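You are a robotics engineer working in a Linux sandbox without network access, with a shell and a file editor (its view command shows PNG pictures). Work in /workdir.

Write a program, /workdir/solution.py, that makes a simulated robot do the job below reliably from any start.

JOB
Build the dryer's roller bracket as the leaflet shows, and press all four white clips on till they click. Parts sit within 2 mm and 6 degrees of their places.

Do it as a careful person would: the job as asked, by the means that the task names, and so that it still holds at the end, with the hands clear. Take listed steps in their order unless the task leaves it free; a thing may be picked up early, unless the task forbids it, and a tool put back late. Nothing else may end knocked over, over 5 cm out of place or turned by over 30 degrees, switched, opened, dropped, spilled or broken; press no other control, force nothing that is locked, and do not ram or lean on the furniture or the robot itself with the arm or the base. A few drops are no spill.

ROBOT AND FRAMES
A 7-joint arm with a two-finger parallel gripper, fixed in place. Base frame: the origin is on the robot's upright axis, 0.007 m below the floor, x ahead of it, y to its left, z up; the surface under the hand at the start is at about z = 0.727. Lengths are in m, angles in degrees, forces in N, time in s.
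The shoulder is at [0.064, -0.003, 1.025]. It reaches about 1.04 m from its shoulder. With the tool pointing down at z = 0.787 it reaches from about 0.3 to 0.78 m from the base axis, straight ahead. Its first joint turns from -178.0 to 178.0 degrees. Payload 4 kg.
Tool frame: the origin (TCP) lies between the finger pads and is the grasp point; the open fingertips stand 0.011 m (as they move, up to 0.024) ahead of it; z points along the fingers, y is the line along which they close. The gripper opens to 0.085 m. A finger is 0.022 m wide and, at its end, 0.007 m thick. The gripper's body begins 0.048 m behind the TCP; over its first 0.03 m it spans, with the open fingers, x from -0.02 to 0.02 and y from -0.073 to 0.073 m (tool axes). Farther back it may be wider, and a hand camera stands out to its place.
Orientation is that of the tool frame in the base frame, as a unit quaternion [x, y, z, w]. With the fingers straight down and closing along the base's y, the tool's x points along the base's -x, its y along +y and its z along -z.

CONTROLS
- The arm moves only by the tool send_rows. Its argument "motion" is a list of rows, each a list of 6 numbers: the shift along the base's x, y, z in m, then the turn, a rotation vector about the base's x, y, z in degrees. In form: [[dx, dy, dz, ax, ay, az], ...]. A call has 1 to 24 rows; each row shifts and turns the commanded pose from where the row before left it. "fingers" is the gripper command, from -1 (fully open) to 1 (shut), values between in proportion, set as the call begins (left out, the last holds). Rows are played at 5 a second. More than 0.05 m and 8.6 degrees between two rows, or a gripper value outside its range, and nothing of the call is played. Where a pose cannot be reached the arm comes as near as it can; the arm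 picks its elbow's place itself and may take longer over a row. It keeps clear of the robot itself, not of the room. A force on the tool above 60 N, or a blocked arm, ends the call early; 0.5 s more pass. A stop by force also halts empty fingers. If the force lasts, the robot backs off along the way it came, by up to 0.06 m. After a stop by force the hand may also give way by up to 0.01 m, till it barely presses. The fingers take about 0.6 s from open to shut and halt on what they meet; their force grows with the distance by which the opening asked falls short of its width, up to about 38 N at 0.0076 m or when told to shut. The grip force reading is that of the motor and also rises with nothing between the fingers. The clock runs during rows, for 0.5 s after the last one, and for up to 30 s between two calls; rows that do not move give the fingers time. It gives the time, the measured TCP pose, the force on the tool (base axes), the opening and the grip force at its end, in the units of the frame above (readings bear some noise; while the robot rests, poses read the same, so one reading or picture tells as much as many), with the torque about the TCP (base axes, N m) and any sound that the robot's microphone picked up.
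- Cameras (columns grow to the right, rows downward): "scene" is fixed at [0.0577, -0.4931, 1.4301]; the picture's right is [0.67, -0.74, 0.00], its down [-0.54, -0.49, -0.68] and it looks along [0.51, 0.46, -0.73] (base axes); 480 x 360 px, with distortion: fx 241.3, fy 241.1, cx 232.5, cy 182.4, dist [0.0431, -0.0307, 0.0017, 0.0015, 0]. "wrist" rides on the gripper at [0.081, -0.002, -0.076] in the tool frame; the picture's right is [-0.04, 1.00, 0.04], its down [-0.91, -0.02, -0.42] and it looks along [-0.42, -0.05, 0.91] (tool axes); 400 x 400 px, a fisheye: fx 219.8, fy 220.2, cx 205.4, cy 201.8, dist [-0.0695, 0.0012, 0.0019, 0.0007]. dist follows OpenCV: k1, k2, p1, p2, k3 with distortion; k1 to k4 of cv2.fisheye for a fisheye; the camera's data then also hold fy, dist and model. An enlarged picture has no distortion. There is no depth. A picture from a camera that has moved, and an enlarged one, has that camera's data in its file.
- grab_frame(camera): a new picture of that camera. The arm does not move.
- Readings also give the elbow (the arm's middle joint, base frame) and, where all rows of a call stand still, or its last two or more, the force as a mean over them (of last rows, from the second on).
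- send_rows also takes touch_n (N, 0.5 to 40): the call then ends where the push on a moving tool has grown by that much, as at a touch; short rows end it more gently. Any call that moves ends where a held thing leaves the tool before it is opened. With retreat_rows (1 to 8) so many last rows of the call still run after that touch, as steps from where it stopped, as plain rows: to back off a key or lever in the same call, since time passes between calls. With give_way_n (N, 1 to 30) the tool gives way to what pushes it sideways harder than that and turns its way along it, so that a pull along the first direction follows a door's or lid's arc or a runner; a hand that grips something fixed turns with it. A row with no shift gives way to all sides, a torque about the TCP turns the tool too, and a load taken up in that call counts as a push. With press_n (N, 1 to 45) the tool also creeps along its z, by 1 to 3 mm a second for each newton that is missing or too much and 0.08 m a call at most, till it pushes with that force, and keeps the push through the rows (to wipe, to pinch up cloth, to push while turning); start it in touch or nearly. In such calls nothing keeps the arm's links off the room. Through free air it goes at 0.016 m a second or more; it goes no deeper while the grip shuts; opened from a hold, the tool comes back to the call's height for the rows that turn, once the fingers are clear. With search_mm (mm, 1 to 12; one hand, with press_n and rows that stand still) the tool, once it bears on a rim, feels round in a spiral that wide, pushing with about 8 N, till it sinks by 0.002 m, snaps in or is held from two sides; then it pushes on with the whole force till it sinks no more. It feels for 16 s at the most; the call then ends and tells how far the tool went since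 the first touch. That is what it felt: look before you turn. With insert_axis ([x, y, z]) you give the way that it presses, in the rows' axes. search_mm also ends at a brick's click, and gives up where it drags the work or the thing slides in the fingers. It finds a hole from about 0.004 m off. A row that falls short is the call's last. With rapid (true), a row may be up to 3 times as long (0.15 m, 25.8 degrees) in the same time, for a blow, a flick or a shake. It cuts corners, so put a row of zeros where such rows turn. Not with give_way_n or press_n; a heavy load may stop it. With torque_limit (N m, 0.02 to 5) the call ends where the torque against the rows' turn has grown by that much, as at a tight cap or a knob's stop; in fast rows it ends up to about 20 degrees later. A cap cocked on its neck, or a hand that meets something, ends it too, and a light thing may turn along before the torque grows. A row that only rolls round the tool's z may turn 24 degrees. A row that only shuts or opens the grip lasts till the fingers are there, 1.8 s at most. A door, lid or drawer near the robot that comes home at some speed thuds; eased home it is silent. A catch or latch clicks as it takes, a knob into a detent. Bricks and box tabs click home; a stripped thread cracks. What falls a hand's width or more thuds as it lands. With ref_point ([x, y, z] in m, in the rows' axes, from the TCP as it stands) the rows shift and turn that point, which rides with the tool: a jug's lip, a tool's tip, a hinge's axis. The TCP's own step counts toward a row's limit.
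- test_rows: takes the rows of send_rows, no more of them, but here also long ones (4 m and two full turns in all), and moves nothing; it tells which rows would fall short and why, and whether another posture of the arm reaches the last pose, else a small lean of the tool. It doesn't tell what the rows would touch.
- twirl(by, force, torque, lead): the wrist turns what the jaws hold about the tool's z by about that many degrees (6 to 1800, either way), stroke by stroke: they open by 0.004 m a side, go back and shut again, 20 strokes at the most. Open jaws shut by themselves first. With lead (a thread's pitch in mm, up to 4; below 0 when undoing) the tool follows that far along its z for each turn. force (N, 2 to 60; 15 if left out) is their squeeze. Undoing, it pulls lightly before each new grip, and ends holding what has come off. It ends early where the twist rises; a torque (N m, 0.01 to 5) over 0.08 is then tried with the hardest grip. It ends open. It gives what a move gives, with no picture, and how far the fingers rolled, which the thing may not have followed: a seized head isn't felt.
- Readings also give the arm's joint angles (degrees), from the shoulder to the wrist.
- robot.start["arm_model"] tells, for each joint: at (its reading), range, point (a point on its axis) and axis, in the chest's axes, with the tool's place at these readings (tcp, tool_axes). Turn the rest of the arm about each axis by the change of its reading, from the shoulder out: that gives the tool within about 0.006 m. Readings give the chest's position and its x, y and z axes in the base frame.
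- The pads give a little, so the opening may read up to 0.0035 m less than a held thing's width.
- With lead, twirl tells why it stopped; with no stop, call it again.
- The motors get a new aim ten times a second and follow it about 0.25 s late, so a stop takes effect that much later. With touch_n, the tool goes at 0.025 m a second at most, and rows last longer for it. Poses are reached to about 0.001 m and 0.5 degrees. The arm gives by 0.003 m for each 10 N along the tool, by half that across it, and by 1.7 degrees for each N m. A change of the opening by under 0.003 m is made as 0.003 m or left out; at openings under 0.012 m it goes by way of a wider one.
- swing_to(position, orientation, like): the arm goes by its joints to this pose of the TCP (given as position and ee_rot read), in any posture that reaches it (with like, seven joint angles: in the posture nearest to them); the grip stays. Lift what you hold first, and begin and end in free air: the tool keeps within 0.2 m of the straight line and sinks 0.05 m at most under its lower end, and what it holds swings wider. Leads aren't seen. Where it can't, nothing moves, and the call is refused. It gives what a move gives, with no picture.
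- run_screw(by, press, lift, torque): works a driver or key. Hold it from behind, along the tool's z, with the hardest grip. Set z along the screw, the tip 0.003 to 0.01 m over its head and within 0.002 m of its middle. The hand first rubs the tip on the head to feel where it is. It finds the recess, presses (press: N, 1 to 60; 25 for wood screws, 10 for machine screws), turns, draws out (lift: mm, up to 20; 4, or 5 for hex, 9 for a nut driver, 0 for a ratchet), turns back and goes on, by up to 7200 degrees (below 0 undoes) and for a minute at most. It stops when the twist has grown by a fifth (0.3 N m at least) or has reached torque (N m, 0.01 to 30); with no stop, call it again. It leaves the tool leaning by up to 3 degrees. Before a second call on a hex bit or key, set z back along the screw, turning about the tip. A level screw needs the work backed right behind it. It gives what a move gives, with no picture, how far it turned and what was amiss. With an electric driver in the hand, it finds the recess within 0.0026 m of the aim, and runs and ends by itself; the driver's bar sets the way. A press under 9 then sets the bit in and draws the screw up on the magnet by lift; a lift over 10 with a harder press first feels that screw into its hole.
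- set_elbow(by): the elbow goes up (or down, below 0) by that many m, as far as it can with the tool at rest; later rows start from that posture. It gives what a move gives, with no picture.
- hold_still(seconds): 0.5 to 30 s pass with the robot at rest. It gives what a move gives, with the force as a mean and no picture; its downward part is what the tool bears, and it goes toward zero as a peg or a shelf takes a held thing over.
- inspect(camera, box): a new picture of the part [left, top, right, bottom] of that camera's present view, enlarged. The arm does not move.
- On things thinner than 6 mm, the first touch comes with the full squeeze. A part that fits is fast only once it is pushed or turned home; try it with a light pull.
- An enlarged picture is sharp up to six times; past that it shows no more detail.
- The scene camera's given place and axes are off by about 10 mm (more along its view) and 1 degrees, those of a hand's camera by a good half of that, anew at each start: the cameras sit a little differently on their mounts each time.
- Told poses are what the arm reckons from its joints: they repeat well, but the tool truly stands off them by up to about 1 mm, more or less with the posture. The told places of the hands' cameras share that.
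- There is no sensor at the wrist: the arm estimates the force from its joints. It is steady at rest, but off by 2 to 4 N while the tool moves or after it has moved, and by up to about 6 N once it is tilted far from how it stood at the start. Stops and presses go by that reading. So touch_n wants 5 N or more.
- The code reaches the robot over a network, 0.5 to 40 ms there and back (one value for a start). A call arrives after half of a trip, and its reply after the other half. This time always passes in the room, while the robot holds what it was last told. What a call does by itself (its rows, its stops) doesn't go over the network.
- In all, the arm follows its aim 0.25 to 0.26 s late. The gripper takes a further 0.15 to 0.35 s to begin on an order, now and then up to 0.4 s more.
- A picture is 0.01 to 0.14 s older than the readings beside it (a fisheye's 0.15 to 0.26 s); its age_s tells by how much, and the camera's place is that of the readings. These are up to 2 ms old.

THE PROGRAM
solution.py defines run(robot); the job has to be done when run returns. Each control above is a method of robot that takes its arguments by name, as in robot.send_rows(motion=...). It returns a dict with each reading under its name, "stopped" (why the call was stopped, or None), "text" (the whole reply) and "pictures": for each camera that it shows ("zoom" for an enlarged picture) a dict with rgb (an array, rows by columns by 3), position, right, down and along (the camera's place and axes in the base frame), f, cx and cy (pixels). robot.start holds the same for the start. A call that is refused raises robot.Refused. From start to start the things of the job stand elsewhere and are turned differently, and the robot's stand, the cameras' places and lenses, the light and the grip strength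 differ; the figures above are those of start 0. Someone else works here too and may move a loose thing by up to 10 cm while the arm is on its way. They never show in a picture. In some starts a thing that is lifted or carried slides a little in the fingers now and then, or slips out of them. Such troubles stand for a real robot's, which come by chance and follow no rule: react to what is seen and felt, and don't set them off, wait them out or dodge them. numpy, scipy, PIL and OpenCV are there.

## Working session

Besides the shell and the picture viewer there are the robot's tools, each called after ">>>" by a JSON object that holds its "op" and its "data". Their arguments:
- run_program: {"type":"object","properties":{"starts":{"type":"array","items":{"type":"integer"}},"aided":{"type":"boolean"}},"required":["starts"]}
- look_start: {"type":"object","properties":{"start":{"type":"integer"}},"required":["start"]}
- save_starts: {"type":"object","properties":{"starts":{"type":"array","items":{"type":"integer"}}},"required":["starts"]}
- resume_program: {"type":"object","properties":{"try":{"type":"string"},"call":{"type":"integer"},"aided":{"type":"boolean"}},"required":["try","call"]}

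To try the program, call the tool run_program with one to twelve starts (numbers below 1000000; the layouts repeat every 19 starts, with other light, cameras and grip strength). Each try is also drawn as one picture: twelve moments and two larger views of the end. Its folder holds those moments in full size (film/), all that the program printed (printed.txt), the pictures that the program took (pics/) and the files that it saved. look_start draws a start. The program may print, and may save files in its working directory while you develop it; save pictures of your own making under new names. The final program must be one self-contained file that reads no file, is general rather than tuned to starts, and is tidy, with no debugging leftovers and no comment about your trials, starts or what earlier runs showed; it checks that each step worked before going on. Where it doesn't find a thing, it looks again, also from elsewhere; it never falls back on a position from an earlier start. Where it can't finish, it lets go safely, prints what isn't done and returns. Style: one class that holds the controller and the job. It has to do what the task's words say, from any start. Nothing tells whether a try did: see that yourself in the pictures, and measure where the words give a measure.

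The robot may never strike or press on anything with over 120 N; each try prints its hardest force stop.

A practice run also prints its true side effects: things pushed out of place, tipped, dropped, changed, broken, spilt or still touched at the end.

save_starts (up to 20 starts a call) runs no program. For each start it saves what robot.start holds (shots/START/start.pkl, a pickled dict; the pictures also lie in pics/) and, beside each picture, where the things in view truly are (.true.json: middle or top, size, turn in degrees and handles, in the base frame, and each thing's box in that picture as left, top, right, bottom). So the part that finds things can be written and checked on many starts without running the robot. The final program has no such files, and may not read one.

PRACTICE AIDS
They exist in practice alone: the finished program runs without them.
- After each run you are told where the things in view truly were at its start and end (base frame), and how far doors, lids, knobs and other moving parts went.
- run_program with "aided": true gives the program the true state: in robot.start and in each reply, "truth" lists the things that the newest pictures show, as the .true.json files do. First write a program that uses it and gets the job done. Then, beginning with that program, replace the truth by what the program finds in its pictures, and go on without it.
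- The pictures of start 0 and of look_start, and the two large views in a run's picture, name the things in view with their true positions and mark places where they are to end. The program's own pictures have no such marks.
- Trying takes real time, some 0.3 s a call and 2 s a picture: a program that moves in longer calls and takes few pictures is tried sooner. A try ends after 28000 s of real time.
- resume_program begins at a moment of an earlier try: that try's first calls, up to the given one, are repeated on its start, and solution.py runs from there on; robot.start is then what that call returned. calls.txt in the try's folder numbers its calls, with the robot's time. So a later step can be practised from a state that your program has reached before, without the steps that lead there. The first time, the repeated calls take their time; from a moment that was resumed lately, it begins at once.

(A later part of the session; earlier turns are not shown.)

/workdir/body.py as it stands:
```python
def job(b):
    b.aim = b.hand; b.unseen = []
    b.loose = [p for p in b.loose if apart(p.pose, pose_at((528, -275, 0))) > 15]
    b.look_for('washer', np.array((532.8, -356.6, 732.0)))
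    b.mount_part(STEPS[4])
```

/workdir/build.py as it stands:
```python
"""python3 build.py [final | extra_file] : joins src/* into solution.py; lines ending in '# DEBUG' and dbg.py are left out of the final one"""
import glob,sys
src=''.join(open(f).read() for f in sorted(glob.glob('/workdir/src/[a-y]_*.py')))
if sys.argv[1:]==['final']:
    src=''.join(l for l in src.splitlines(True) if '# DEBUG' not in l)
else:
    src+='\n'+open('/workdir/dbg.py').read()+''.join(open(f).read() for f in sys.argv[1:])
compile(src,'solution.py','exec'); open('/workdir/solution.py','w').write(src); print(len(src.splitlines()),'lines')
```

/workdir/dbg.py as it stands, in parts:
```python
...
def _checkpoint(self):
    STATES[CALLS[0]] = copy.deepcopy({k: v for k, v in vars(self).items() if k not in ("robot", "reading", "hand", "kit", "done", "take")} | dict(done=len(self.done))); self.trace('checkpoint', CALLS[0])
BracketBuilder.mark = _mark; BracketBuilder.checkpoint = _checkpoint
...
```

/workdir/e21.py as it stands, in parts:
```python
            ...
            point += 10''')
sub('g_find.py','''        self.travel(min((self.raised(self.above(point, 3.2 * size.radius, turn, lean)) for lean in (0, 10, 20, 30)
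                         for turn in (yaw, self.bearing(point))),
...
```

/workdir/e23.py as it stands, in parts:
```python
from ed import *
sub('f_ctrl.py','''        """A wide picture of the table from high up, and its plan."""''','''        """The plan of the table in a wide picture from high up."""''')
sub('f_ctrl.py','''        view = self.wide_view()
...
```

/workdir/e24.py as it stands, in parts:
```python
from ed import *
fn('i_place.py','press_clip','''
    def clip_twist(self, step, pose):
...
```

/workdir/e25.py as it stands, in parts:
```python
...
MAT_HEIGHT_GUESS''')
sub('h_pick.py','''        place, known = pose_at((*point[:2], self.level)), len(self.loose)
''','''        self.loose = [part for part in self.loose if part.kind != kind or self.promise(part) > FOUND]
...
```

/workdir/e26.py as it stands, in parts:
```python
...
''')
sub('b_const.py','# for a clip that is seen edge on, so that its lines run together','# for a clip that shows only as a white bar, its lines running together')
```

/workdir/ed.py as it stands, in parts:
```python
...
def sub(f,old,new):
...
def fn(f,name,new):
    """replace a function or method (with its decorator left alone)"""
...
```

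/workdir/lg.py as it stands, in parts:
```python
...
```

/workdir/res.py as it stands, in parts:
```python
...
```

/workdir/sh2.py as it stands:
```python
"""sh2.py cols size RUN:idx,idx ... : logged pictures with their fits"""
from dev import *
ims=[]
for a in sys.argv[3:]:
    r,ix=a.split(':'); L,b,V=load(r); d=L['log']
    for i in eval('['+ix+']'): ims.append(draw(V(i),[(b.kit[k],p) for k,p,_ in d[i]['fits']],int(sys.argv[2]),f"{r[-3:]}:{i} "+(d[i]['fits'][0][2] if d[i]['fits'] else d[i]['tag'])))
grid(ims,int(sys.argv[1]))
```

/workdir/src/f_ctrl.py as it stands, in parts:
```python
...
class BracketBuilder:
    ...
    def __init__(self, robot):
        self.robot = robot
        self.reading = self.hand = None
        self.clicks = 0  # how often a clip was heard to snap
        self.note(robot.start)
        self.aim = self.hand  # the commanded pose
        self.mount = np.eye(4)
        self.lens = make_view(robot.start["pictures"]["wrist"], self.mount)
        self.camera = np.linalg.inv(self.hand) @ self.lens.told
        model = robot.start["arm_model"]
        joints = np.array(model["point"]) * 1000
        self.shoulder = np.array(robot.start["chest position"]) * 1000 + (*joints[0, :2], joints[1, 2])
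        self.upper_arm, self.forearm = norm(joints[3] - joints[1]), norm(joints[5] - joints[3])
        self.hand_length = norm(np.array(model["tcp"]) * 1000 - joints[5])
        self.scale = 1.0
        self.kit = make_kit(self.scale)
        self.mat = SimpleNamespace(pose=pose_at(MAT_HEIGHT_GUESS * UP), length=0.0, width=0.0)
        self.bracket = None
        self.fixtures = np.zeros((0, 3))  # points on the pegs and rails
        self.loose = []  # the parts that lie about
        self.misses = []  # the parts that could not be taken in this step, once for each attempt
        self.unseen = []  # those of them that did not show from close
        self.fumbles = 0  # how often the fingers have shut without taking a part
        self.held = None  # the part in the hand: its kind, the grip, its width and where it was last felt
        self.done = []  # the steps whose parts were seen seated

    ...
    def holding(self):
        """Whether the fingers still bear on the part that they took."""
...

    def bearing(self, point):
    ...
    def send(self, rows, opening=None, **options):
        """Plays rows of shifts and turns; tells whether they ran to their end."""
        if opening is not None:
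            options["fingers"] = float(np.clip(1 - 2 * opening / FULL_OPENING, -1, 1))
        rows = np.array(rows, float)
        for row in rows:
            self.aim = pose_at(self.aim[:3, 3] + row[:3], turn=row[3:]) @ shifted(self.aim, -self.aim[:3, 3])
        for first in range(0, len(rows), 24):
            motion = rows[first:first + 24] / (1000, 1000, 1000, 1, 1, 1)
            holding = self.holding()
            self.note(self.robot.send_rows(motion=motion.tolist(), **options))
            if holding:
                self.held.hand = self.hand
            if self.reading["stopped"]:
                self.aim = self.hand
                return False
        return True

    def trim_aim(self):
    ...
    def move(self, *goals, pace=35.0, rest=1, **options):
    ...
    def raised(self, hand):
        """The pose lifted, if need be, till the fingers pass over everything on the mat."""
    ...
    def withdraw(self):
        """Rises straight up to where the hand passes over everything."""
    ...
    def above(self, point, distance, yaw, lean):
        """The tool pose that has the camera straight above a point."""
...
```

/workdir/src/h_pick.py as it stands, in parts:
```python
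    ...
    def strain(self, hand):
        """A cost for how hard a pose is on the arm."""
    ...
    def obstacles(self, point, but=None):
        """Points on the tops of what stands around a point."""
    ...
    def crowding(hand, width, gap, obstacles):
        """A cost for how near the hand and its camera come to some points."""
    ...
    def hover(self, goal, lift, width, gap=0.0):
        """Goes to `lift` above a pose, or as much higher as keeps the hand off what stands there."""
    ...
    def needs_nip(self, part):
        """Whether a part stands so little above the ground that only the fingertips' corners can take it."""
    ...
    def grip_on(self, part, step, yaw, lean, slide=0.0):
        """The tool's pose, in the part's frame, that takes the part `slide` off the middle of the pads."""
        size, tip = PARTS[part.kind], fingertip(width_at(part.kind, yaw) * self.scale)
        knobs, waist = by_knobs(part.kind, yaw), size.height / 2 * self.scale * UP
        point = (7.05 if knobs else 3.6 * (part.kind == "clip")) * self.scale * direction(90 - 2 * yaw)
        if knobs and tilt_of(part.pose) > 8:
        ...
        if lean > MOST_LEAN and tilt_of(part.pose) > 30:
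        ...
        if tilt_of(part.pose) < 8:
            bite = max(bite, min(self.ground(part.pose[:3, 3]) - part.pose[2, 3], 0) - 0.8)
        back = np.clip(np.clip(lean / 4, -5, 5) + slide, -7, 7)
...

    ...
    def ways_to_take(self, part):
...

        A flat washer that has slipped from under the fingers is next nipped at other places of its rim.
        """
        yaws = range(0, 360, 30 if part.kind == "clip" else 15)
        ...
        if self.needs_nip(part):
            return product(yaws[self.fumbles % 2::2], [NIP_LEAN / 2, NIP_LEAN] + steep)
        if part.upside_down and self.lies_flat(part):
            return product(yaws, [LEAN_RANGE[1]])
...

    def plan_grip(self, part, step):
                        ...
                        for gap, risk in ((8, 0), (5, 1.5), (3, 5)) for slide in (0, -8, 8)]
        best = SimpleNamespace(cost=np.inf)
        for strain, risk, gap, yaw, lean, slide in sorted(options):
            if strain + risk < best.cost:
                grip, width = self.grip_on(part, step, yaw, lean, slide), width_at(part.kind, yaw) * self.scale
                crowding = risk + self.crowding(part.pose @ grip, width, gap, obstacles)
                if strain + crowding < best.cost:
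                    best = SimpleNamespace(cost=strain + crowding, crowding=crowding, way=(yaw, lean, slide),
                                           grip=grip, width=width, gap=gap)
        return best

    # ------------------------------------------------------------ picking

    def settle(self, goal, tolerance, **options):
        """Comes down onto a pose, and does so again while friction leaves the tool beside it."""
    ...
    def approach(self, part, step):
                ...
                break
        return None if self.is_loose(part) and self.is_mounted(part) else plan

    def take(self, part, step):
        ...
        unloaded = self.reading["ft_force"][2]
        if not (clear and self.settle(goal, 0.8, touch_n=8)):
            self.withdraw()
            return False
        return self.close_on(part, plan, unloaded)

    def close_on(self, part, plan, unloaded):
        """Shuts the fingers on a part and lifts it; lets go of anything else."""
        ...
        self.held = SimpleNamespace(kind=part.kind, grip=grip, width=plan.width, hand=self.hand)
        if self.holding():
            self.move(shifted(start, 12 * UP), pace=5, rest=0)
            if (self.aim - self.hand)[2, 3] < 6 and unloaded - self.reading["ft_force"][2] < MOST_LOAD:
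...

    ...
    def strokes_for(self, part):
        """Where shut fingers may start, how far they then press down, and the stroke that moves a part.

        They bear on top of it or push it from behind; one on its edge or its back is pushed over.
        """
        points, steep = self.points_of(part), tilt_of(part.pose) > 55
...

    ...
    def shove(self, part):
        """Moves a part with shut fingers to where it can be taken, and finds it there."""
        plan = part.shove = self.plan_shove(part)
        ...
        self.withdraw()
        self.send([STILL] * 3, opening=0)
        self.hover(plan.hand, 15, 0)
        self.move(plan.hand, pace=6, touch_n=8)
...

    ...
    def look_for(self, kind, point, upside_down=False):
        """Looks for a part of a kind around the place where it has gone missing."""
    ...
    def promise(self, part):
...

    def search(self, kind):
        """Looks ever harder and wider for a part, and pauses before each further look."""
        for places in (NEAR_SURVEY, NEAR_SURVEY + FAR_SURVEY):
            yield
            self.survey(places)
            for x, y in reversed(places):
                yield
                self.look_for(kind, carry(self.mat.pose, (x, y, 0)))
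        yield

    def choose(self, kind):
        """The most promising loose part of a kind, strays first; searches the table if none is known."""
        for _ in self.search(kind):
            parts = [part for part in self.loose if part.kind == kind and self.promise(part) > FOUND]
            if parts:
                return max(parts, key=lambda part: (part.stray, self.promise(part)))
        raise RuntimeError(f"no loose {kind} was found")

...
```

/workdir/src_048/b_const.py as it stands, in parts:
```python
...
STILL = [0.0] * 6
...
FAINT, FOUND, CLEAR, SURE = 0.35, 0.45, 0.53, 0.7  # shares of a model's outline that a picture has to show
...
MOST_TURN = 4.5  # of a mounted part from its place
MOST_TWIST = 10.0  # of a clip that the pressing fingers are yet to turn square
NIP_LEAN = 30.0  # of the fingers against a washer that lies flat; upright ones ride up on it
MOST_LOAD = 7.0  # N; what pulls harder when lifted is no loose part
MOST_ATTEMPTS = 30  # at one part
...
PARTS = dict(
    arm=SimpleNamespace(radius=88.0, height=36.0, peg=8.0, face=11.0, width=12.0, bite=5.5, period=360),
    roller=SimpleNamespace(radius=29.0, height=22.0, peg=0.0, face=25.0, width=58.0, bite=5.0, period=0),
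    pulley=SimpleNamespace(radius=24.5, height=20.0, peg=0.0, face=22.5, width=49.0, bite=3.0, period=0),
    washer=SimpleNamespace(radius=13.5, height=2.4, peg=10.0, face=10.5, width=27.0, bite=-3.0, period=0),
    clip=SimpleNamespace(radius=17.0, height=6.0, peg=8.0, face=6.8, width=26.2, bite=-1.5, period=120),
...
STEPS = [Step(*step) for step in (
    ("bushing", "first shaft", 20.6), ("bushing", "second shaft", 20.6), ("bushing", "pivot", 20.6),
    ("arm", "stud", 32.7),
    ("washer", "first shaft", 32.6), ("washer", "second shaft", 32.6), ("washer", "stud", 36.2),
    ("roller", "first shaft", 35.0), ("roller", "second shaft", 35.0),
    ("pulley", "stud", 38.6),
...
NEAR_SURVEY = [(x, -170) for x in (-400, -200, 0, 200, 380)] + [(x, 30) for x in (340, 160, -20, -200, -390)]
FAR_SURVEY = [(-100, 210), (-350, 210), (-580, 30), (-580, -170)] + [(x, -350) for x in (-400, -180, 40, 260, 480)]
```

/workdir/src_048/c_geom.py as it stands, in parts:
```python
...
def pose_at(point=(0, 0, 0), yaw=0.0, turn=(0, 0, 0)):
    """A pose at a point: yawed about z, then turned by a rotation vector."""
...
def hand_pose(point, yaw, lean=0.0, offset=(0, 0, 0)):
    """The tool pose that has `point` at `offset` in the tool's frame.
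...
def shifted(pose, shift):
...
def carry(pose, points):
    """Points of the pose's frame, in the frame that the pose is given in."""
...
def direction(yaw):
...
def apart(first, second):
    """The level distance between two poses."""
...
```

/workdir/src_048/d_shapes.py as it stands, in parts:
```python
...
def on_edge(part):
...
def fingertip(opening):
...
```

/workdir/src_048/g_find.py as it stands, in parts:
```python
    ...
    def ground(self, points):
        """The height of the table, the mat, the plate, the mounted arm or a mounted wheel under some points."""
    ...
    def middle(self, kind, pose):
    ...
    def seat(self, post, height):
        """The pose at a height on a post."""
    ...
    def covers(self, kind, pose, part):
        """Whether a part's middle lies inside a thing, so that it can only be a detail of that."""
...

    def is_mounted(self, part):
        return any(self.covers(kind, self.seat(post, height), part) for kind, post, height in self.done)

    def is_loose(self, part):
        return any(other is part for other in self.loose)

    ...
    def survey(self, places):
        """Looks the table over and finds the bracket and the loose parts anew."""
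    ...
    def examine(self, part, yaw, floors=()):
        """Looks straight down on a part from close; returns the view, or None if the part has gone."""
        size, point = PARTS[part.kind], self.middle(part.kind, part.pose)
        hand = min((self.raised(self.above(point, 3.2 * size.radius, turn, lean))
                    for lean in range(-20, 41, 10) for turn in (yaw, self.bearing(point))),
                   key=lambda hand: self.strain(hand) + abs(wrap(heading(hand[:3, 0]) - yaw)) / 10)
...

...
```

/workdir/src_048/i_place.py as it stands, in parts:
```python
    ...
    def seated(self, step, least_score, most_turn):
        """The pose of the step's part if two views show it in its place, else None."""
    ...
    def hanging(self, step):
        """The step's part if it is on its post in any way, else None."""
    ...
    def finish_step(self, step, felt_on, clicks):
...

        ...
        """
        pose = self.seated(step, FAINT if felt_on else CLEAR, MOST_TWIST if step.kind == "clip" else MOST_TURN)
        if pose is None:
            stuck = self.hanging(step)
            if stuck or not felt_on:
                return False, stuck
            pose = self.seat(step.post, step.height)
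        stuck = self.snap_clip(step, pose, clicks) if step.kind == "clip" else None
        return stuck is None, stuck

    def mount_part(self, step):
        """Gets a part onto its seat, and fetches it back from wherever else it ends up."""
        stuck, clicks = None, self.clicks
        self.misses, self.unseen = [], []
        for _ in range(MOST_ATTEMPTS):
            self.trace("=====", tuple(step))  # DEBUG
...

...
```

```bash
cd /workdir && (python3 lg.py 054_start216 203 222 m; python3 lg.py 054_start216 241 251 m; python3 lg.py 054_start216 284 289 m) | cut -c1-220 | grep -v -E "found|candidates|=====|free |travel"; python3 sh2.py 5 300 054_start216:66,69,70,73,78,87,88,92,93,94
```

```text
203p66 hover washer 0.99 [0.09 -0.14 -1.28] miss 0.34
203p66 plan 14.14 0.0 gap 8 lean 30.0 slack 201.08
   204 take<_t<mount_part 2 [-0.13 -0.24 -17.24] {'touch_n': 10} [682.9 256.6 788.7] F [-3.0, 0.7, 2.4] op 41.6 0.0 [36 51 13 88 16 16 -44]
   205 settle<take<_t 3 [0. 0. -8.4] {'touch_n': 8} [683.1 256.8 782.4] F [-3.2, -0.1, 3.0] op 41.6 0.2 [36 52 14 88 15 15 -45]
   206 withdraw<take<_t 5 [0. 0. 71.24] [683.1 256.6 851.6] F [-1.6, -0.2, 0.8] op 41.6 0.0 [35 45 11 86 15 24 -42]
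208p67 examine washer 0.99 [686. 256.15 756.43] tilt 0.36
210p68 hover washer 0.98 [-0.05 0.17 -0.87] miss 0.35
210p68 plan 14.09 0.0 gap 8 lean 30.0 slack 201.01
   211 take<_t<mount_part 2 [-0.4 0.16 -16.77] {'touch_n': 10} [683.2 256.1 789.2] F [-2.4, 0.4, 1.3] op 41.6 0.0 [36 51 13 88 15 16 -44]
   212 settle<take<_t 3 [0. 0. -8.4] {'touch_n': 8} [683. 256.6 782.2] F [-3.8, 0.0, 4.6] op 41.6 0.5 [36 52 14 88 15 16 -44]
   213 settle<take<_t 4 [-0.07 -0.08 -0.42] [683.1 256.6 782.2] F [-3.6, 0.0, 4.6] op 41.6 1.0 [36 52 14 88 15 16 -44]
   214 settle<take<_t 4 [-0.1 -0.08 -0.42] [683.1 256.6 782.2] F [-3.6, 0.1, 4.9] op 41.6 0.1 [36 52 14 88 15 16 -44]
   215 settle<take<_t 4 [-0.1 -0.08 -0.42] [682.9 256.6 782.2] F [-4.1, 0.7, 5.9] op 41.6 0.4 [37 52 14 88 15 15 -45]
   216 close_on<_c<take<_t 4 [0. 0. 0.] {'fingers': 0.6332457538286307} [683.7 257. 785.8] F [-2.7, 0.2, 3.8] op 24.8 0.1 ['stops so far: 1, the hardest at 65 N', 'stopped in row 1: the forc
216p68 closed -0.79 0.1 [0.95 0.04 5.01] [-2.7, 0.2, 3.8]
   217 close_on<_c<take 3 [0. 0. 12.] [683.4 254.1 796.4] F [-1.2, 0.1, -0.7] op 24.8 0.1 ['stops so far: 1, the hardest at 65 N']
   218 withdraw<close_on<_c 4 [0. 0. 53.79] [683.5 254.9 850. ] F [-0.2, -1.0, 0.1] op 24.8 0.2 ['stops so far: 1, the hardest at 65 N']
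241p78 hover washer 0.98 [0.04 -0.01 -2.78] miss 0.09
241p78 plan 19.04 5.18 gap 8 lean 30.0 slack 212.27
   242 take<_t<mount_part 2 [-0.24 -0.22 -18.59] {'touch_n': 10} [693.2 234.3 787.4] F [-0.8, -1.3, -2.1] op 41.6 0.0 ['stops so far: 1, the hardest at 65 N']
   243 settle<take<_t 3 [0. 0. -8.4] {'touch_n': 8} [693.2 233.8 782. ] F [-3.5, -1.9, 4.0] op 41.6 0.7 ['stops so far: 1, the hardest at 65 N']
   244 withdraw<take<_t 5 [0. 0. 72.26] [693.1 234.2 851.9] F [-2.4, 1.3, -1.6] op 41.6 0.1 ['stops so far: 1, the hardest at 65 N']
246p79 examine washer 1.0 [695.2 235.68 756.4 ] tilt 0.2
248p80 hover washer 0.97 [0.04 -0.06 -0.94] miss 0.13
248p80 plan 18.82 4.58 gap 8 lean 30.0 slack 212.17
   249 take<_t<mount_part 2 [-0.05 -0.06 -16.94] {'touch_n': 10} [692.6 234.6 788.7] F [-2.1, -0.2, -0.8] op 41.6 0.0 ['stops so far: 1, the hardest at 65 N']
   250 settle<take<_t 3 [0. 0. -8.4] {'touch_n': 8} [693.1 234.5 782.6] F [-1.2, 0.3, 2.5] op 41.6 0.2 ['stops so far: 1, the hardest at 65 N']
   251 withdraw<take<_t 5 [0. 0. 70.92] [693.5 234.2 851.4] F [-2.5, -1.1, 0.0] op 41.6 0.1 ['stops so far: 1, the hardest at 65 N']
284p91 held washer 0.88 [0.64 0.3 -0. ] [0. 0. 0.]
   285 lower<put_on<_dropping 2 [-0.73 -0.47 -8.48] [721.8 243.7 835. ] F [-1.2, -0.3, 0.7] op 24.8 40.7 ['stops so far: 1, the hardest at 65 N']
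   286 settle<lower<put_on 4 [0. 0. -12.51] {'touch_n': 8} [721.6 243.6 822.2] F [-2.6, -0.5, 0.2] op 24.8 40.7 ['stops so far: 1, the hardest at 65 N']
   287 feel_in<lower<put_on 24 [0. -0. -4.5] [721.7 242.9 817.5] F [-2.0, 1.3, -1.2] op 13.2 0.2 ['stops so far: 1, the hardest at 65 N', 'stopped in row 24: the held thing left the tool; th
   288 withdraw<put_on<_dropping 3 [0. 0. 34.11] [721.4 242.5 851.8] F [-1.6, 0.8, -1.5] op 15.5 0.1 ['stops so far: 1, the hardest at 65 N']
288p91 felt False 22.27
   289 let_go<mount_part<_m<assembl 3 [0. 0. 0.] {'fingers': 0.16265751853451316} [721.4 242.5 851.7] F [-1.3, 0.5, -1.5] op 35.6 0.0 ['stops so far: 1, the hardest at 65 N']
```

View /workdir/v/m.png

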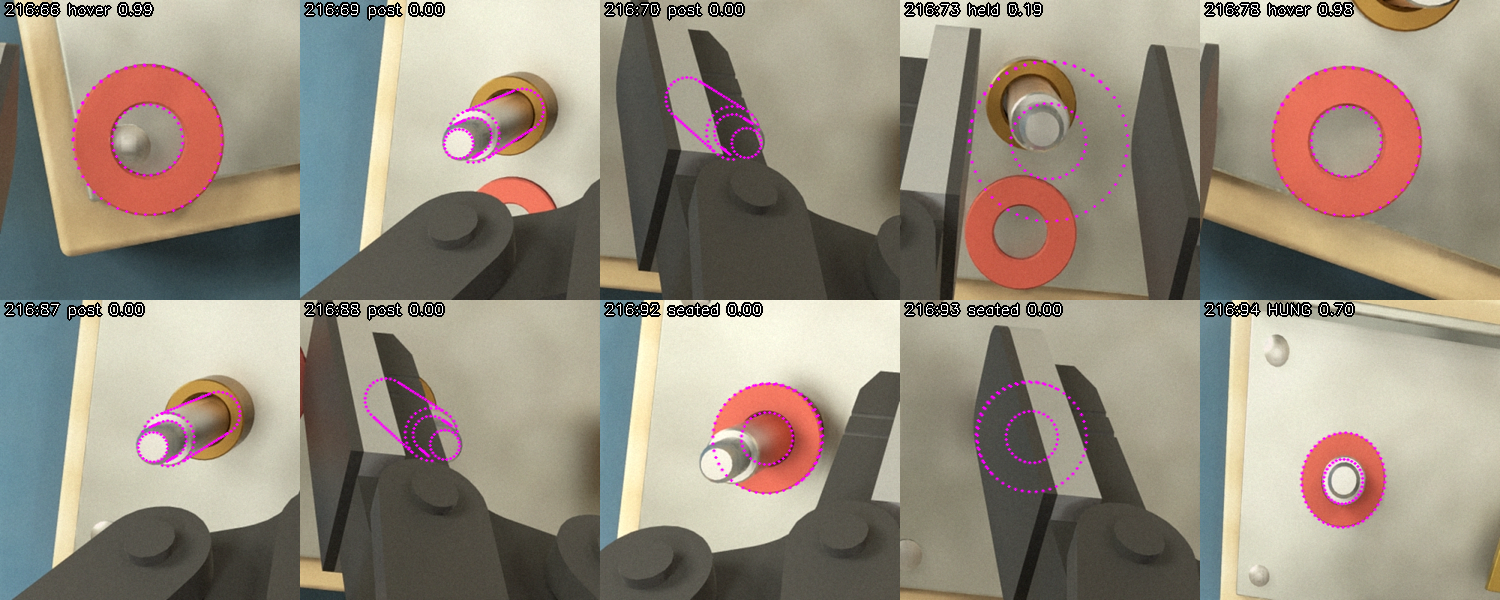

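```bash
cd /workdir && cat > t22.py <<'E'
import glob,re,numpy as np,collections
P={"first shaft":(-122,0),"second shaft":(122,0),"pivot":(-52,-12),"stud":(20,-12)}
out=collections.defaultdict(list)
for r in sorted(glob.glob('runs/0[2-5]*/log.txt')):
    B=None;done=[];cur=None;sc=.96
    for l in open(r):
        m=re.match(r'\[(\d+) \d+s p(-?\d+)\] (.*)',l)
        if not m: continue
        t=m[3];w=t.split();n=[float(x) for x in re.findall(r'-?\d+\.?\d*',t)]
        if w[0]=='bracket' and len(n)>3: B=n[:4]
        if w[0]=='=====':
            try: s=eval(t[6:])
            except: continue
            if cur and s!=cur: done.append(cur)
            cur=s
        if w[0]=='zoom' and B:
            c,s_=np.cos(np.radians(B[3])),np.sin(np.radians(B[3]));d=np.array(n[1:3])-B[:2];q=np.array([c*d[0]+s_*d[1],-s_*d[0]+c*d[1]])/sc
            for p,xy in P.items():
                tops=[x[0] for x in done if x[1]==p]
                if tops and np.hypot(*(q-xy))<11: out[(w[1],tops[-1])].append((n[0],r[5:-8],m[2]))
for k,v in out.items(): print(k,len(v),sorted(v)[::-1][:3])
E
python3 t22.py
```

```text
('clip', 'clip') 10 [(0.67, '041_start18', '214'), (0.64, '041_start239', '247'), (0.55, '041_start239', '214')]
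('bushing', 'bushing') 1 [(0.75, '041_start256', '34')]
('washer', 'bushing') 5 [(0.93, '054_start403', '535'), (0.93, '054_start403', '240'), (0.93, '054_start403', '234')]
('washer', 'washer') 5 [(0.83, '054_start403', '235'), (0.72, '054_start403', '489'), (0.58, '054_start403', '539')]
```

```bash
cd /workdir && python3 - <<'E'
from ed import *
fn('g_find.py','is_mounted','''    def is_mounted(self, part):
        """Whether a part is a mounted one or a detail of one, rather than a washer or clip that fell onto those."""
        stack = [kind for kind, post, height in self.done if self.covers(kind, self.seat(post, height), part)]
        return bool(stack) and not (part.kind in {"washer", "clip"} - {stack[-1]} and part.score > CLEAR)
''')
sub('g_find.py','''        """Looks straight down on a part from close; returns the view, or None if the part has gone."""
        size, point = PARTS[part.kind], self.middle(part.kind, part.pose)
        hand = min((self.raised(self.above(point, 3.2 * size.radius, turn, lean))
''','''        """Looks down on a part's face from close; returns the view, or None if the part has gone."""
        size, point = PARTS[part.kind], self.middle(part.kind, part.pose)
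        eye = point + 45 * part.pose[:3, 2] * (part.kind == "washer" and on_edge(part))
        hand = min((self.raised(self.above(eye, 3.2 * size.radius, turn, lean))
''')
fn('h_pick.py','search','''    def search(self, kind):
        """Looks ever harder and wider for a part, and pauses after each look."""
        for places in (NEAR_SURVEY, NEAR_SURVEY + FAR_SURVEY):
            self.survey(places)
            yield True
            for x, y in reversed(places):
                self.look_for(kind, carry(self.mat.pose, (x, y, 0)))
                yield True
''')
fn('h_pick.py','choose','''    def choose(self, kind):
        """The most promising loose part of a kind, strays first; searches on while none is known."""
        while not (parts := [part for part in self.loose if part.kind == kind and self.promise(part) > FOUND]):
            if not next(self.searching, False):
                raise RuntimeError(f"no loose {kind} was found")
        return max(parts, key=lambda part: (part.stray, self.promise(part)))
''')
sub('h_pick.py','''            return False
        hemmed_in =''','''            return False
        self.searching = self.search(part.kind)
        hemmed_in =''')
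sub('i_place.py','''        self.misses, self.unseen = [], []
''','''        self.misses, self.unseen, self.searching = [], [], self.search(step.kind)
''')
sub('f_ctrl.py','''        self.fumbles = 0''','''        self.searching = None  # the looks that are yet to be taken if this step's part is missing
        self.fumbles = 0''')
sub('h_pick.py','''part.pose[2, 3], 0) - 0.8)''','''part.pose[2, 3], 3) - 0.8)''')
sub('h_pick.py','''        if not (clear and self.settle(goal, 0.8, touch_n=8)):
            self.withdraw()
            return False
        return self.close_on(part, plan, unloaded)
''','''        arrived = clear and self.settle(goal, 0.8, touch_n=8)
        if arrived or (self.needs_nip(part) and (self.hand - goal)[2, 3] < 2.6):
            return self.close_on(part, plan, unloaded)
        self.withdraw()
        return False
''')
sub('h_pick.py','''        if self.holding():
            self.move(shifted(start, 12''','''        if self.holding() and self.reading["gripper_force"] > 5:
            self.move(shifted(start, 12''')
sub('h_pick.py','''        A flat washer that has slipped from under the fingers is next nipped at other places of its rim.
''','''        A flat washer is nipped with a fingertip on its ground, and after a fumble at other places of its rim.
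''')
sub('h_pick.py','''            return product(yaws[self.fumbles % 2::2], [NIP_LEAN / 2, NIP_LEAN] + steep)
''','''            floors = {yaw: self.ground(carry(part.pose, np.outer((19, -19), direction(yaw + 90)))).max()
                      for yaw in yaws[self.fumbles % 2::2]}
            floor = min(self.ground(part.pose[:3, 3]), max(floors.values()))
            return product([yaw for yaw in floors if floors[yaw] >= floor], [NIP_LEAN / 2, NIP_LEAN] + steep)
''')
sub('h_pick.py','''        """Where shut fingers may start, how far they then press down, and the stroke that moves a part.

        They bear on top of it or push it from behind; one on its edge or its back is pushed over.
''','''        """Where the fingers may start, how far they then press down, and the stroke that moves a part.

        They bear on top of it, push it from behind or hook into its bore; one on its edge or its back is pushed over.
''')
sub('h_pick.py','''            else:
                lane =''','''            elif self.needs_nip(part):
                yield [foot], 0, 25 * way
            else:
                lane =''')
sub('h_pick.py','''        best = SimpleNamespace(cost=np.inf)
        for (cost, start, press, stroke), turn, lean in product(sorted(options, key=lambda option: option[0]),
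                                                                range(-90, 91, 20), (0, 20)):
            if cost < best.cost:
                hand = hand_pose(start, self.bearing(start) + turn, lean, (-lean / 2, 0, fingertip(0)))
                near = obstacles[obstacles[:, 2] > start[2] + press / 2]
                cost += (self.strain(hand) + self.crowding(hand, 0, 0, near)
                         + self.crowding(shifted(hand, stroke / 2), 0, 0, near) / 4)
                if cost < best.cost:
                    best = SimpleNamespace(cost=cost, hand=hand, press=press, stroke=stroke)
''','''        best = SimpleNamespace(cost=np.inf)
        options.sort(key=lambda option: option[0])
        fingers = HOOKING_FINGERS if self.needs_nip(part) else SHUT_FINGERS
        for (cost, start, press, stroke), turn, (opening, lean, side) in product(options, range(-90, 91, 20), fingers):
            if cost < best.cost:
                hand = hand_pose(start, self.bearing(start) + turn, lean, (-lean / 2, side, fingertip(opening)))
                near = obstacles[obstacles[:, 2] > start[2] + press / 2]
                cost += (self.strain(hand) + self.crowding(hand, opening, 0, near)
                         + self.crowding(shifted(hand, stroke / 2), opening, 0, near) / 4)
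                if cost < best.cost:
                    best = SimpleNamespace(cost=cost, hand=hand, opening=opening, press=press, stroke=stroke)
''')
sub('h_pick.py','''        """Moves a part with shut fingers to''','''        """Moves a part with the fingertips to''')
sub('h_pick.py','''        self.send([STILL] * 3, opening=0)
        self.hover(plan.hand, 15, 0)''','''        self.send([STILL] * 3, opening=plan.opening)
        self.hover(plan.hand, 15, plan.opening)''')
sub('b_const.py','''MOST_LOAD = 7.0''','''SHUT_FINGERS = ((0, 0, 0), (0, 20, 0))  # opening, lean, and how far from their middle they meet a shoved part
HOOKING_FINGERS = ((15, 20, -11), (15, 20, 11))
MOST_LOAD = 7.0''')
sub('i_place.py','''        pose = self.seated(step, FAINT if felt_on else CLEAR, MOST_TWIST if step.kind == "clip" else MOST_TURN)
        if pose is None:
            stuck = self.hanging(step)
            if stuck or not felt_on:
                return False, stuck
            pose = self.seat(step.post, step.height)
''','''        limits = FAINT if felt_on else CLEAR, MOST_TWIST if step.kind == "clip" else MOST_TURN
        pose = self.seated(step, *limits)
        stuck = self.hanging(step) if pose is None else None
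        if stuck:
            pose = self.seated(step, *limits)  # anew from above, as leaning fingers may hide it
        elif pose is None and felt_on:
            pose = self.seat(step.post, step.height)
        if pose is None:
            return False, stuck
''')
E
python3 --version; grep -n "def hand_boxes" -A14 src/*.py; grep -n "def on_edge" -A3 src/d_shapes.py; grep -n "def over_arm" -A4 src/*.py; grep checkpoint runs/054_start{18,403,407}/log.txt | awk '{print $NF}' | tr '\n' ' '
```

```text
Python 3.13.15
src/d_shapes.py:141:def hand_boxes(width, gap):
src/d_shapes.py-142-    """Corner pairs of the room that the hand takes while it closes by `gap` a side onto a width."""
src/d_shapes.py-143-    tip, inner, outer = fingertip(width), width / 2, width / 2 + gap
src/d_shapes.py-144-    half = np.array([[(-11, inner, -99), (11, outer + 8, tip)], [(-11, inner, -99), (11, outer + 15, tip - 18)],
src/d_shapes.py-145-                     [(-20, inner, -99), (20, outer + 32, tip - 38)], [(-20, -1, -99), (20, 73, -48)],
src/d_shapes.py-146-                     [(-50, -1, -250), (50, 55, -84)]])
src/d_shapes.py-147-    return np.vstack([half, np.sort(half * (1, -1, 1), axis=1)])
76:def on_edge(part):
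77-    return part.kind in ("clip", "washer") and tilt_of(part.pose) > 55
78-
79-
src/d_shapes.py:66:def over_arm(offsets):
src/d_shapes.py-67-    """Whether points, given in x and y from the arm's stud, lie over its plate."""
src/d_shapes.py-68-    return np.all(np.abs(offsets + (17, 0)) < (70, 14), axis=-1)
src/d_shapes.py-69-
src/d_shapes.py-70-
45 71 96 121 157 236 295 354 382 407 432 46 71 96 121 156 229 301 408 433 458 483 582 45 71 96 121 157 216 294 436 461 487 544 606 
```

```bash
cd /workdir && python3 - <<'E'
from ed import *
sub('h_pick.py','''                cost += (self.strain(hand) + self.crowding(hand, opening, 0, near)
                         + self.crowding(shifted(hand, stroke / 2), opening, 0, near) / 4)
''','''                cost += (self.strain(hand) + self.crowding(hand, opening, 0, near)
                         + self.crowding(shifted(hand, stroke / 2), opening, 0, near) / 4
                         + 2 * bool(side) * max(stroke @ hand[:3, 0], 0))  # a hook's sloping side would ride over
''')
E
sed -i 's/"done", "take")/"done", "take", "searching")/' dbg.py
cat > mkbody.py <<'E'
import sys
open('body.py','w').write(f'''def job(b):
    b.aim = b.hand; b.unseen = []; step = STEPS[len(b.done)]
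    b.loose = [p for p in b.loose if p.kind != step.kind or any(apart(p.pose, pose_at((*q, 0))) < 10 for q in {sys.argv[2] if len(sys.argv)>2 else []})]
    b.look_for(step.kind, np.array({sys.argv[1]}, float))
    b.mount_part(step)
''')
E
python3 mkbody.py "(660,50,730)" "[(545,262)]"; python3 res.py 054_start18 464 body.py | tail -1; sed -n '/^46[2-5] /p' runs/054_start18/moves.txt | cut -c1-80;  sed -n '/^1\(68\|69\|70\) /p' runs/054_start403/moves.txt | cut -c1-80
```

```text
checkpoints [45, 71, 96, 121, 157, 236, 295, 354, 382, 407, 432] using 432
462 _dropping<mount_part<_m<asse 2 [0. 0. 0.] {'fingers': 0.6226177119302005} [6
463 let_go<mount_part<_m<assembl 3 [0. 0. 0.] {'fingers': 0.1520294766360828} [6
464 travel<look_down<look_for 9 [-65.84  -7.87 121.73] {'fingers': -1.0} [608.3 
168 _dropping<mount_part<_m<asse 2 [0. 0. 0.] {'fingers': 0.6137175782498643} [6
169 let_go<mount_part<_m<assembl 3 [0. 0. 0.] {'fingers': 0.14312934295574664} [
170 travel<look_down<look_for 10 [-70.76  -7.41 122.54] {'fingers': -1.0} [621.3
```

>>> {"op": "resume_program", "data": {"try": "054_start18", "call": 463}}

```text
start 18: the program ran to its end; ended at 896 s after 78 calls; force stops 0; side effects: none; picture: runs/055_start18/film.png
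truly, at the start (base frame, m): dryer roller bracket middle [0.71, 0.033, 0.764], turned -93.0 degrees; bronze bushing middle [0.515, 0.222, 0.736], turned 36.0 degrees; red fiber washer middle [0.545, 0.262, 0.741], turned 61.0 degrees; black drum roller middle [0.573, 0.479, 0.729], turned 114.0 degrees; red fiber washer middle [0.544, 0.323, 0.741], turned 90.0 degrees; bronze bushing middle [0.452, 0.09, 0.724], turned 153.0 degrees; red fiber washer middle [0.54, -0.144, 0.741], turned 103.0 degrees; black drum roller middle [0.466, -0.214, 0.729], turned 33.0 degrees; red fiber washer middle [0.541, -0.205, 0.741], turned -87.0 degrees; bronze bushing middle [0.421, 0.197, 0.724], turned -76.0 degrees; idler arm middle [0.563, 0.073, 0.755], turned 86.0 degrees; red fiber washer middle [0.544, 0.194, 0.741], turned -73.0 degrees; yellow idler pulley middle [0.536, -0.067, 0.74], turned 153.0 degrees; white retaining clip middle [0.61, 0.323, 0.74], turned -68.0 degrees; white retaining clip middle [0.606, -0.204, 0.74], turned -93.0 degrees; white retaining clip middle [0.542, 0.389, 0.74], turned -108.0 degrees
truly, at the end (base frame, m): dryer roller bracket middle [0.71, 0.033, 0.764], turned -93.0 degrees; red fiber washer middle [0.545, 0.262, 0.741], turned 61.0 degrees; black drum roller middle [0.716, 0.151, 0.775], turned 51.0 degrees; red fiber washer middle [0.716, 0.15, 0.787], turned -24.0 degrees; black drum roller middle [0.704, -0.084, 0.775], turned 60.0 degrees; idler arm middle [0.699, 0.031, 0.779], turned -93.0 degrees; yellow idler pulley middle [0.698, 0.014, 0.778], turned 163.0 degrees; white retaining clip middle [0.61, 0.323, 0.74], turned -68.0 degrees; white retaining clip middle [0.606, -0.204, 0.74], turned -93.0 degrees;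 white retaining clip middle [0.542, 0.389, 0.74], turned -108.0 degrees; white retaining clip middle [0.536, -0.271, 0.74], turned -97.0 degrees; dryer parts board middle [0.653, 0.058, 0.732], turned -90.0 degrees; white guest towel middle [1.079, 0.124, 0.84], its own corners [[1.059, 0.172, 0.716], [1.074, -0.014, 0.814], [1.094, 0.031, 0.729], [1.086, 0.25, 0.737]], 17% lying open
built 894
```

```bash
cd /workdir && python3 lg.py 055_start18 0 400 | cut -c1-130 | grep -v -E "found|candidates|=====|free " | head -40; python3 mkbody.py "(692,71,760)" "[(555,245),(557,308),(541,-166),(553,176)]"; python3 res.py 054_start403 169 body.py | tail -1
```

```text
4p2 zoom washer 1.0 [639.89 28.61 730.01] tilt 0.62
7p3 examine washer 1.0 [640.29 28.98 729.61] tilt 0.14
12p4 hover washer 0.66 [-0.08 0.18 0.66] miss 0.40
12p4 DRAG washer [-9.8 -5.32 24.69] 0 [-23.49 8.55 0. ]
25p6 zoom washer 1.0 [620.13 36.16 730.29] tilt 0.42
27p7 examine washer 1.0 [620.03 36.09 729.73] tilt 0.11
29p8 hover washer 0.99 [0.01 0.24 -1.04] miss 0.47
29p8 plan 17.96 0.0 gap 8 lean 30.0 slack 296.36
32p8 closed -10.44 0.1 [0.45 -0.27 2.46] [-1.8, 1.0, 3.7]
37p9 examine washer 1.0 [625.14 41.68 730.65] tilt 0.58
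39p10 hover washer 0.99 [0.05 0.27 -3.37] miss 0.31
39p10 plan 17.72 0.0 gap 8 lean 30.0 slack 314.19
42p10 closed -0.94 34.5 [-0.07 0.02 1.56] [-2.0, 4.6, 2.2]
45p10 felt False 9.88
50p13 zoom washer 1.0 [637.47 18.43 729.77] tilt 0.34
52p14 examine washer 1.0 [637.21 18.12 729.93] tilt 0.13
55p15 hover washer 0.92 [0.01 -0.03 0.93] miss 0.07
55p15 plan 52.83 0.0 gap 8 lean 15.0 slack 83.28
58p15 closed -0.24 36.5 [0.02 -0. 1.04] [0.5, 1.6, 0.9]
64p17 post first shaft 0.82 [-0.28 0.91 -0.41] miss 0.15
66p18 held washer 0.72 [0.58 -0.2 -0.01] [0. 0. 0.]
70p18 feel 1.0 [0.2 -0.17 0.63] [1.2, 1.1, 2.1]
71p18 lowered True [0.2 -0.27 0.4 ] [1.3, 1.1, 2.4]
71p18 felt True 1.37
77p20 seated washer 0.93 [-0.23 -0.33 0.65] miss 0.17
checkpoints [46, 71, 96, 121, 156, 229, 301, 408, 433, 458, 483, 582] using 156
```

>>> {"op": "resume_program", "data": {"try": "054_start403", "call": 169}}

```text
start 403: the program ran to its end; ended at 363 s after 37 calls; force stops 0; side effects: none; picture: runs/056_start403/film.png
truly, at the start (base frame, m): dryer roller bracket middle [0.69, 0.02, 0.76], turned -106.0 degrees; bronze bushing middle [0.37, 0.253, 0.72], turned 36.0 degrees; red fiber washer middle [0.555, 0.245, 0.737], turned 104.0 degrees; black drum roller middle [0.484, 0.181, 0.725], turned 41.0 degrees; red fiber washer middle [0.557, 0.308, 0.737], turned -104.0 degrees; bronze bushing middle [0.484, 0.032, 0.72], turned 13.0 degrees; red fiber washer middle [0.541, -0.166, 0.737], turned -62.0 degrees; black drum roller middle [0.593, -0.293, 0.737], turned -129.0 degrees; red fiber washer middle [0.539, -0.231, 0.737], turned 85.0 degrees; bronze bushing middle [0.433, 0.364, 0.72], turned 23.0 degrees; idler arm middle [0.561, 0.051, 0.752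], turned -90.0 degrees; red fiber washer middle [0.553, 0.176, 0.737], turned -94.0 degrees; yellow idler pulley middle [0.462, -0.159, 0.724], turned 79.0 degrees; white retaining clip middle [0.623, 0.304, 0.737], turned -74.0 degrees; white retaining clip middle [0.607, -0.23, 0.737], turned -105.0 degrees; white retaining clip middle [0.555, 0.374, 0.737], turned -104.0 degrees
truly, at the end (base frame, m): dryer roller bracket middle [0.69, 0.02, 0.76], turned -106.0 degrees; red fiber washer middle [0.555, 0.245, 0.737], turned 104.0 degrees; black drum roller middle [0.484, 0.181, 0.725], turned 41.0 degrees; red fiber washer middle [0.557, 0.308, 0.737], turned -104.0 degrees; bronze bushing middle [0.723, 0.135, 0.752], turned 28.0 degrees; red fiber washer middle [0.541, -0.166, 0.737], turned -62.0 degrees; black drum roller middle [0.593, -0.293, 0.737], turned -129.0 degrees; red fiber washer middle [0.722, 0.135, 0.76], turned 106.0 degrees; idler arm middle [0.678, 0.02, 0.776], turned -106.0 degrees; red fiber washer middle [0.553, 0.176, 0.737], turned -94.0 degrees; yellow idler pulley middle [0.462, -0.159, 0.724], turned 79.0 degrees; white retaining clip middle [0.623, 0.304, 0.737], turned -74.0 degrees; white retaining clip middle [0.555, 0.374, 0.737], turned -104.0 degrees; dryer parts board middle [0.661, 0.035, 0.728], turned -92.0 degrees; white guest towel middle [1.091, 0.088, 0.847], its own corners [[1.059, 0.133, 0.716], [1.102, -0.056, 0.8], [1.098, 0.006, 0.739], [1.101, 0.224, 0.759]], 15% lying open
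built 361
```

```bash
cd /workdir && python3 lg.py 056_start403 0 400 | cut -c1-130 | grep -v -E "found|candidates|=====|free " | head -40; printf 'def job(b):\n    b.mount_part(STEPS[len(b.done)])\n' > body.py; python3 res.py 054_start407 606 body.py | tail -1
```

```text
3p1 zoom washer 0.79 [552.4 176.06 736.52] tilt 0.31
10p8 zoom washer 0.91 [693.61 70.73 761.79] tilt 0.77
12p9 examine washer 0.95 [693.87 71.06 762.85] tilt 0.42
14p10 hover washer 0.95 [0. -0.05 0.87] miss 0.11
14p10 plan 14.41 0.0 gap 8 lean 30.0 slack 236.97
17p10 closed -0.92 39.3 [0.03 0.02 1.43] [0.5, 1.8, 2.6]
23p12 post first shaft 0.85 [-0.33 -0.04 -0.46] miss 0.03
25p13 held washer 0.89 [0.06 0.33 -0.01] [0. 0. 0.]
29p13 feel 1.0 [-0.1 -0.31 0.56] [0.6, 0.9, -0.9]
30p13 lowered True [-0.1 -0.21 0.58] [0.7, 2.0, 1.0]
30p13 felt True 2.24
36p15 seated washer 0.71 [-0.8 0.18 -0.64] miss 0.13
checkpoints [45, 71, 96, 121, 157, 216, 294, 436, 461, 487, 544, 606] using 606
```

>>> {"op": "resume_program", "data": {"try": "054_start407", "call": 606}}

```text
start 407: the program ran to its end; ended at 1991 s after 605 calls; force stops 0; side effects: none; picture: runs/057_start407/film.png
truly, at the start (base frame, m): dryer roller bracket middle [0.711, 0.038, 0.769], turned -88.0 degrees; bronze bushing middle [0.474, 0.272, 0.73], turned 106.0 degrees; red fiber washer middle [0.576, 0.229, 0.746], turned 94.0 degrees; black drum roller middle [0.579, 0.429, 0.741], turned 85.0 degrees; red fiber washer middle [0.574, 0.291, 0.746], turned 86.0 degrees; bronze bushing middle [0.46, 0.019, 0.73], turned -33.0 degrees; red fiber washer middle [0.576, -0.166, 0.746], turned -89.0 degrees; black drum roller middle [0.622, -0.318, 0.746], turned -27.0 degrees; red fiber washer middle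 [0.577, -0.227, 0.746], turned -117.0 degrees; bronze bushing middle [0.613, 0.374, 0.741], turned -45.0 degrees; idler arm middle [0.585, 0.045, 0.76], turned 92.0 degrees; red fiber washer middle [0.575, 0.164, 0.746], turned -101.0 degrees; yellow idler pulley middle [0.518, -0.047, 0.734], turned 106.0 degrees; white retaining clip middle [0.639, 0.288, 0.746], turned -103.0 degrees; white retaining clip middle [0.64, -0.225, 0.746], turned -86.0 degrees; white retaining clip middle [0.571, 0.356, 0.746], turned -64.0 degrees
truly, at the end (base frame, m): dryer roller bracket middle [0.699, 0.037, 0.769], turned -91.0 degrees; bronze bushing middle [0.697, -0.077, 0.761], turned 59.0 degrees; black drum roller middle [0.696, -0.078, 0.78], turned 11.0 degrees; red fiber washer middle [0.721, -0.03, 0.757], turned -45.0 degrees; red fiber washer middle [0.701, 0.152, 0.791], turned -60.0 degrees; black drum roller middle [0.701, 0.152, 0.78], turned 65.0 degrees; idler arm middle [0.686, 0.033, 0.786], turned -91.0 degrees; yellow idler pulley middle [0.685, 0.017, 0.784], turned 105.0 degrees; white retaining clip middle [0.639, 0.288, 0.746], turned -103.0 degrees; white retaining clip middle [0.64, -0.225, 0.746], turned -86.0 degrees; white retaining clip middle [0.571, 0.356, 0.746], turned -64.0 degrees; white retaining clip middle [0.573, -0.291, 0.746], turned -74.0 degrees; dryer parts board middle [0.683, 0.031, 0.738], turned -90.0 degrees; leaflet middle [0.949, -0.303, 0.857], turned -87.0 degrees
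11 RuntimeError('the washer would not go on')
```

```bash
cd /workdir && python3 lg.py 057_start407 0 900 | cut -c1-130 | grep -v -E "found|candidates|=====|free |mat |bracket " | head -40
```

```text
20p9 loose c80 c77 c74 c71 w70 b63 b57 p57 p56
22p10 examine washer 0.71 [707.81 152.54 792.53] tilt 16.34
24p11 hover washer 0.79 [0.06 0.37 -3.26] miss 0.37
66p49 zoom washer 0.45 [708.48 164.52 760.03] tilt 29.71
68p51 zoom washer 0.85 [649.23 -112.71 747.81] tilt 89.14
70p52 examine washer 0.85 [650.21 -112.07 747.83] tilt 89.11
72p53 hover washer 0.85 [0.12 0.03 0.28] miss 0.05
72p53 DRAG washer [4.52 -14.04 30.7 ] 0 [-7.66 23.8 0. ]
82p55 zoom washer 1.0 [643.86 -97.38 735.72] tilt 0.9
84p56 examine washer 1.0 [644.36 -97.14 735.62] tilt 0.03
86p57 hover washer 0.89 [0.02 0.03 -1.6 ] miss 0.04
88p58 hover washer 0.89 [-0.01 0.06 -0.05] miss 0.16
88p58 plan 49.12 8.97 gap 8 lean 30.0 slack 297.7
91p58 closed -0.19 29.7 [0.15 0. 1.05] [-0.7, 1.7, 2.2]
97p60 post second shaft 0.82 [1.05 -0.21 0.59] miss 0.03
99p60 felt False 31.9
105p62 seated washer 0.22 [0.14 1.08 -2.01] miss 0.04
107p63 examine washer NONE
107p63 HUNG washer NONE
142p87 loose w98 c78 c77 c76 c72 w70 b64 p58 b51
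144p88 examine washer 0.99 [739.5 -27.79 755.03] tilt 0.71
147p89 hover washer 0.91 [0. 0.08 -0.58] miss 0.16
147p89 DRAG washer [10.84 2.21 25.89] 0 [-4.34 24.62 0. ]
159p91 zoom washer 1.0 [737.24 -6.19 755.49] tilt 0.25
161p92 examine washer 1.0 [738.05 -6.07 754.98] tilt 0.49
163p93 hover washer 0.86 [-0.01 0.05 -0.3 ] miss 0.09
163p93 DRAG washer [11.01 1.07 25.89] 0 [-4.34 -24.62 0. ]
172p95 zoom washer 1.0 [731.52 -24.66 754.96] tilt 0.35
174p96 examine washer 1.0 [732.15 -24.59 755.07] tilt 0.71
176p97 hover washer 0.97 [-0.02 0.04 0.26] miss 0.05
176p97 DRAG washer [6.84 8.69 25.26] 0 [12.5 21.65 0. ]
184p99 zoom washer 1.0 [731.62 -25.01 754.52] tilt 0.53
186p100 examine washer 1.0 [732.38 -24.57 754.84] tilt 0.74
188p101 hover washer 0.98 [-0.01 -0.03 0.25] miss 0.10
188p101 DRAG washer [6.84 8.69 25.5 ] 0 [-12.5 -21.65 0. ]
196p103 zoom washer 1.0 [731.74 -24.98 754.48] tilt 0.1
198p104 examine washer 1.0 [732.26 -24.69 754.79] tilt 0.71
200p105 hover washer 0.98 [-0.04 0.1 0.5 ] miss 0.18
200p105 DRAG washer [10.83 2.26 25.3 ] 0 [23.49 8.55 0. ]
209p107 zoom washer 0.99 [735.57 -22.02 755.38] tilt 0.02
```

```bash
cd /workdir && python3 lg.py 057_start407 200 900 | cut -c1-110 | grep -E "DRAG|plan|closed|examine" | head -64; python3 sh2.py 4 380 057_start407:88,90,94,98,104,106,110,114
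```

```text
200p105 DRAG washer [10.83 2.26 25.3 ] 0 [23.49 8.55 0. ]
211p108 examine washer 0.99 [736.32 -21.86 755.11] tilt 0.45
213p109 DRAG washer [11.03 0.82 25.82] 0 [4.34 -24.62 0. ]
224p112 examine washer 0.99 [736.43 -46.01 755.2 ] tilt 0.33
226p113 DRAG washer [10.89 1.92 25.29] 0 [-4.34 24.62 0. ]
237p116 examine washer 1.0 [731.6 -28.28 754.97] tilt 0.7
241p118 DRAG washer [9.43 5.78 25.89] 0 [12.5 21.65 0. ]
251p121 examine washer 1.0 [731.94 -28.53 755.08] tilt 0.77
253p122 DRAG washer [9.44 5.77 25.66] 0 [-23.49 -8.55 0. ]
263p125 examine washer 1.0 [731.86 -28.43 755. ] tilt 0.75
265p126 DRAG washer [9.44 5.77 25.89] 0 [-4.34 24.62 0. ]
275p129 examine washer 1.0 [731.84 -28.35 755.08] tilt 0.67
277p130 DRAG washer [9.43 5.78 25.89] 0 [12.5 21.65 0. ]
287p133 examine washer 1.0 [732. -28.29 754.74] tilt 0.79
289p134 DRAG washer [10.62 -3.11 25.89] 0 [23.49 -8.55 0. ]
303p137 examine washer 0.99 [733.74 -29.74 754.73] tilt 0.77
305p138 DRAG washer [9.45 5.76 25.42] 0 [-19.15 16.07 0. ]
319p141 examine washer 0.99 [718.93 -28.34 755.23] tilt 0.65
321p142 DRAG washer [10.84 2.19 25.57] 0 [23.49 8.55 0. ]
332p145 examine washer 0.98 [721.92 -27.84 755. ] tilt 0.47
334p146 DRAG washer [10.84 2.2 25.89] 0 [23.49 8.55 0. ]
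345p149 examine washer 0.99 [728.01 -25.61 754.95] tilt 0.69
347p150 DRAG washer [11.04 0.75 25.33] 0 [19.15 -16.07 0. ]
359p153 examine washer 0.98 [728.26 -28.73 754.91] tilt 0.79
361p154 DRAG washer [6.9 8.65 25.89] 0 [-12.5 -21.65 0. ]
371p157 examine washer 0.99 [727.99 -28.63 755.07] tilt 0.86
373p158 DRAG washer [6.9 8.65 25.89] 0 [12.5 21.65 0. ]
383p161 examine washer 0.99 [728.13 -28.81 754.89] tilt 0.68
385p162 DRAG washer [6.9 8.65 25.6 ] 0 [4.34 -24.62 0. ]
395p165 examine washer 0.99 [728.37 -28.7 755.05] tilt 0.79
397p166 DRAG washer [6.9 8.65 24.87] 0 [-12.5 -21.65 0. ]
407p169 examine washer 0.99 [728.26 -28.92 754.71] tilt 0.59
409p170 DRAG washer [6.9 8.65 25.12] 0 [-4.34 24.62 0. ]
419p173 examine washer 0.99 [728.19 -28.75 755.21] tilt 0.74
421p174 DRAG washer [6.9 8.65 25.89] 0 [12.5 21.65 0. ]
431p177 examine washer NONE
465p199 examine washer 0.78 [702.61 151.81 790.1 ] tilt 0.46
564p284 examine washer 0.96 [728.08 -28.63 755.25] tilt 0.44
567p285 DRAG washer [10.84 2.19 25.6 ] 0 [-4.34 24.62 0. ]
581p288 examine washer 0.98 [726.73 -11.38 754.81] tilt 0.5
583p289 DRAG washer [11.02 0.99 25.04] 0 [-4.34 -24.62 0. ]
594p292 examine washer 1.0 [721.31 -30.65 754.77] tilt 0.66
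596p293 DRAG washer [9.46 5.74 25.89] 0 [-23.49 -8.55 0. ]
```

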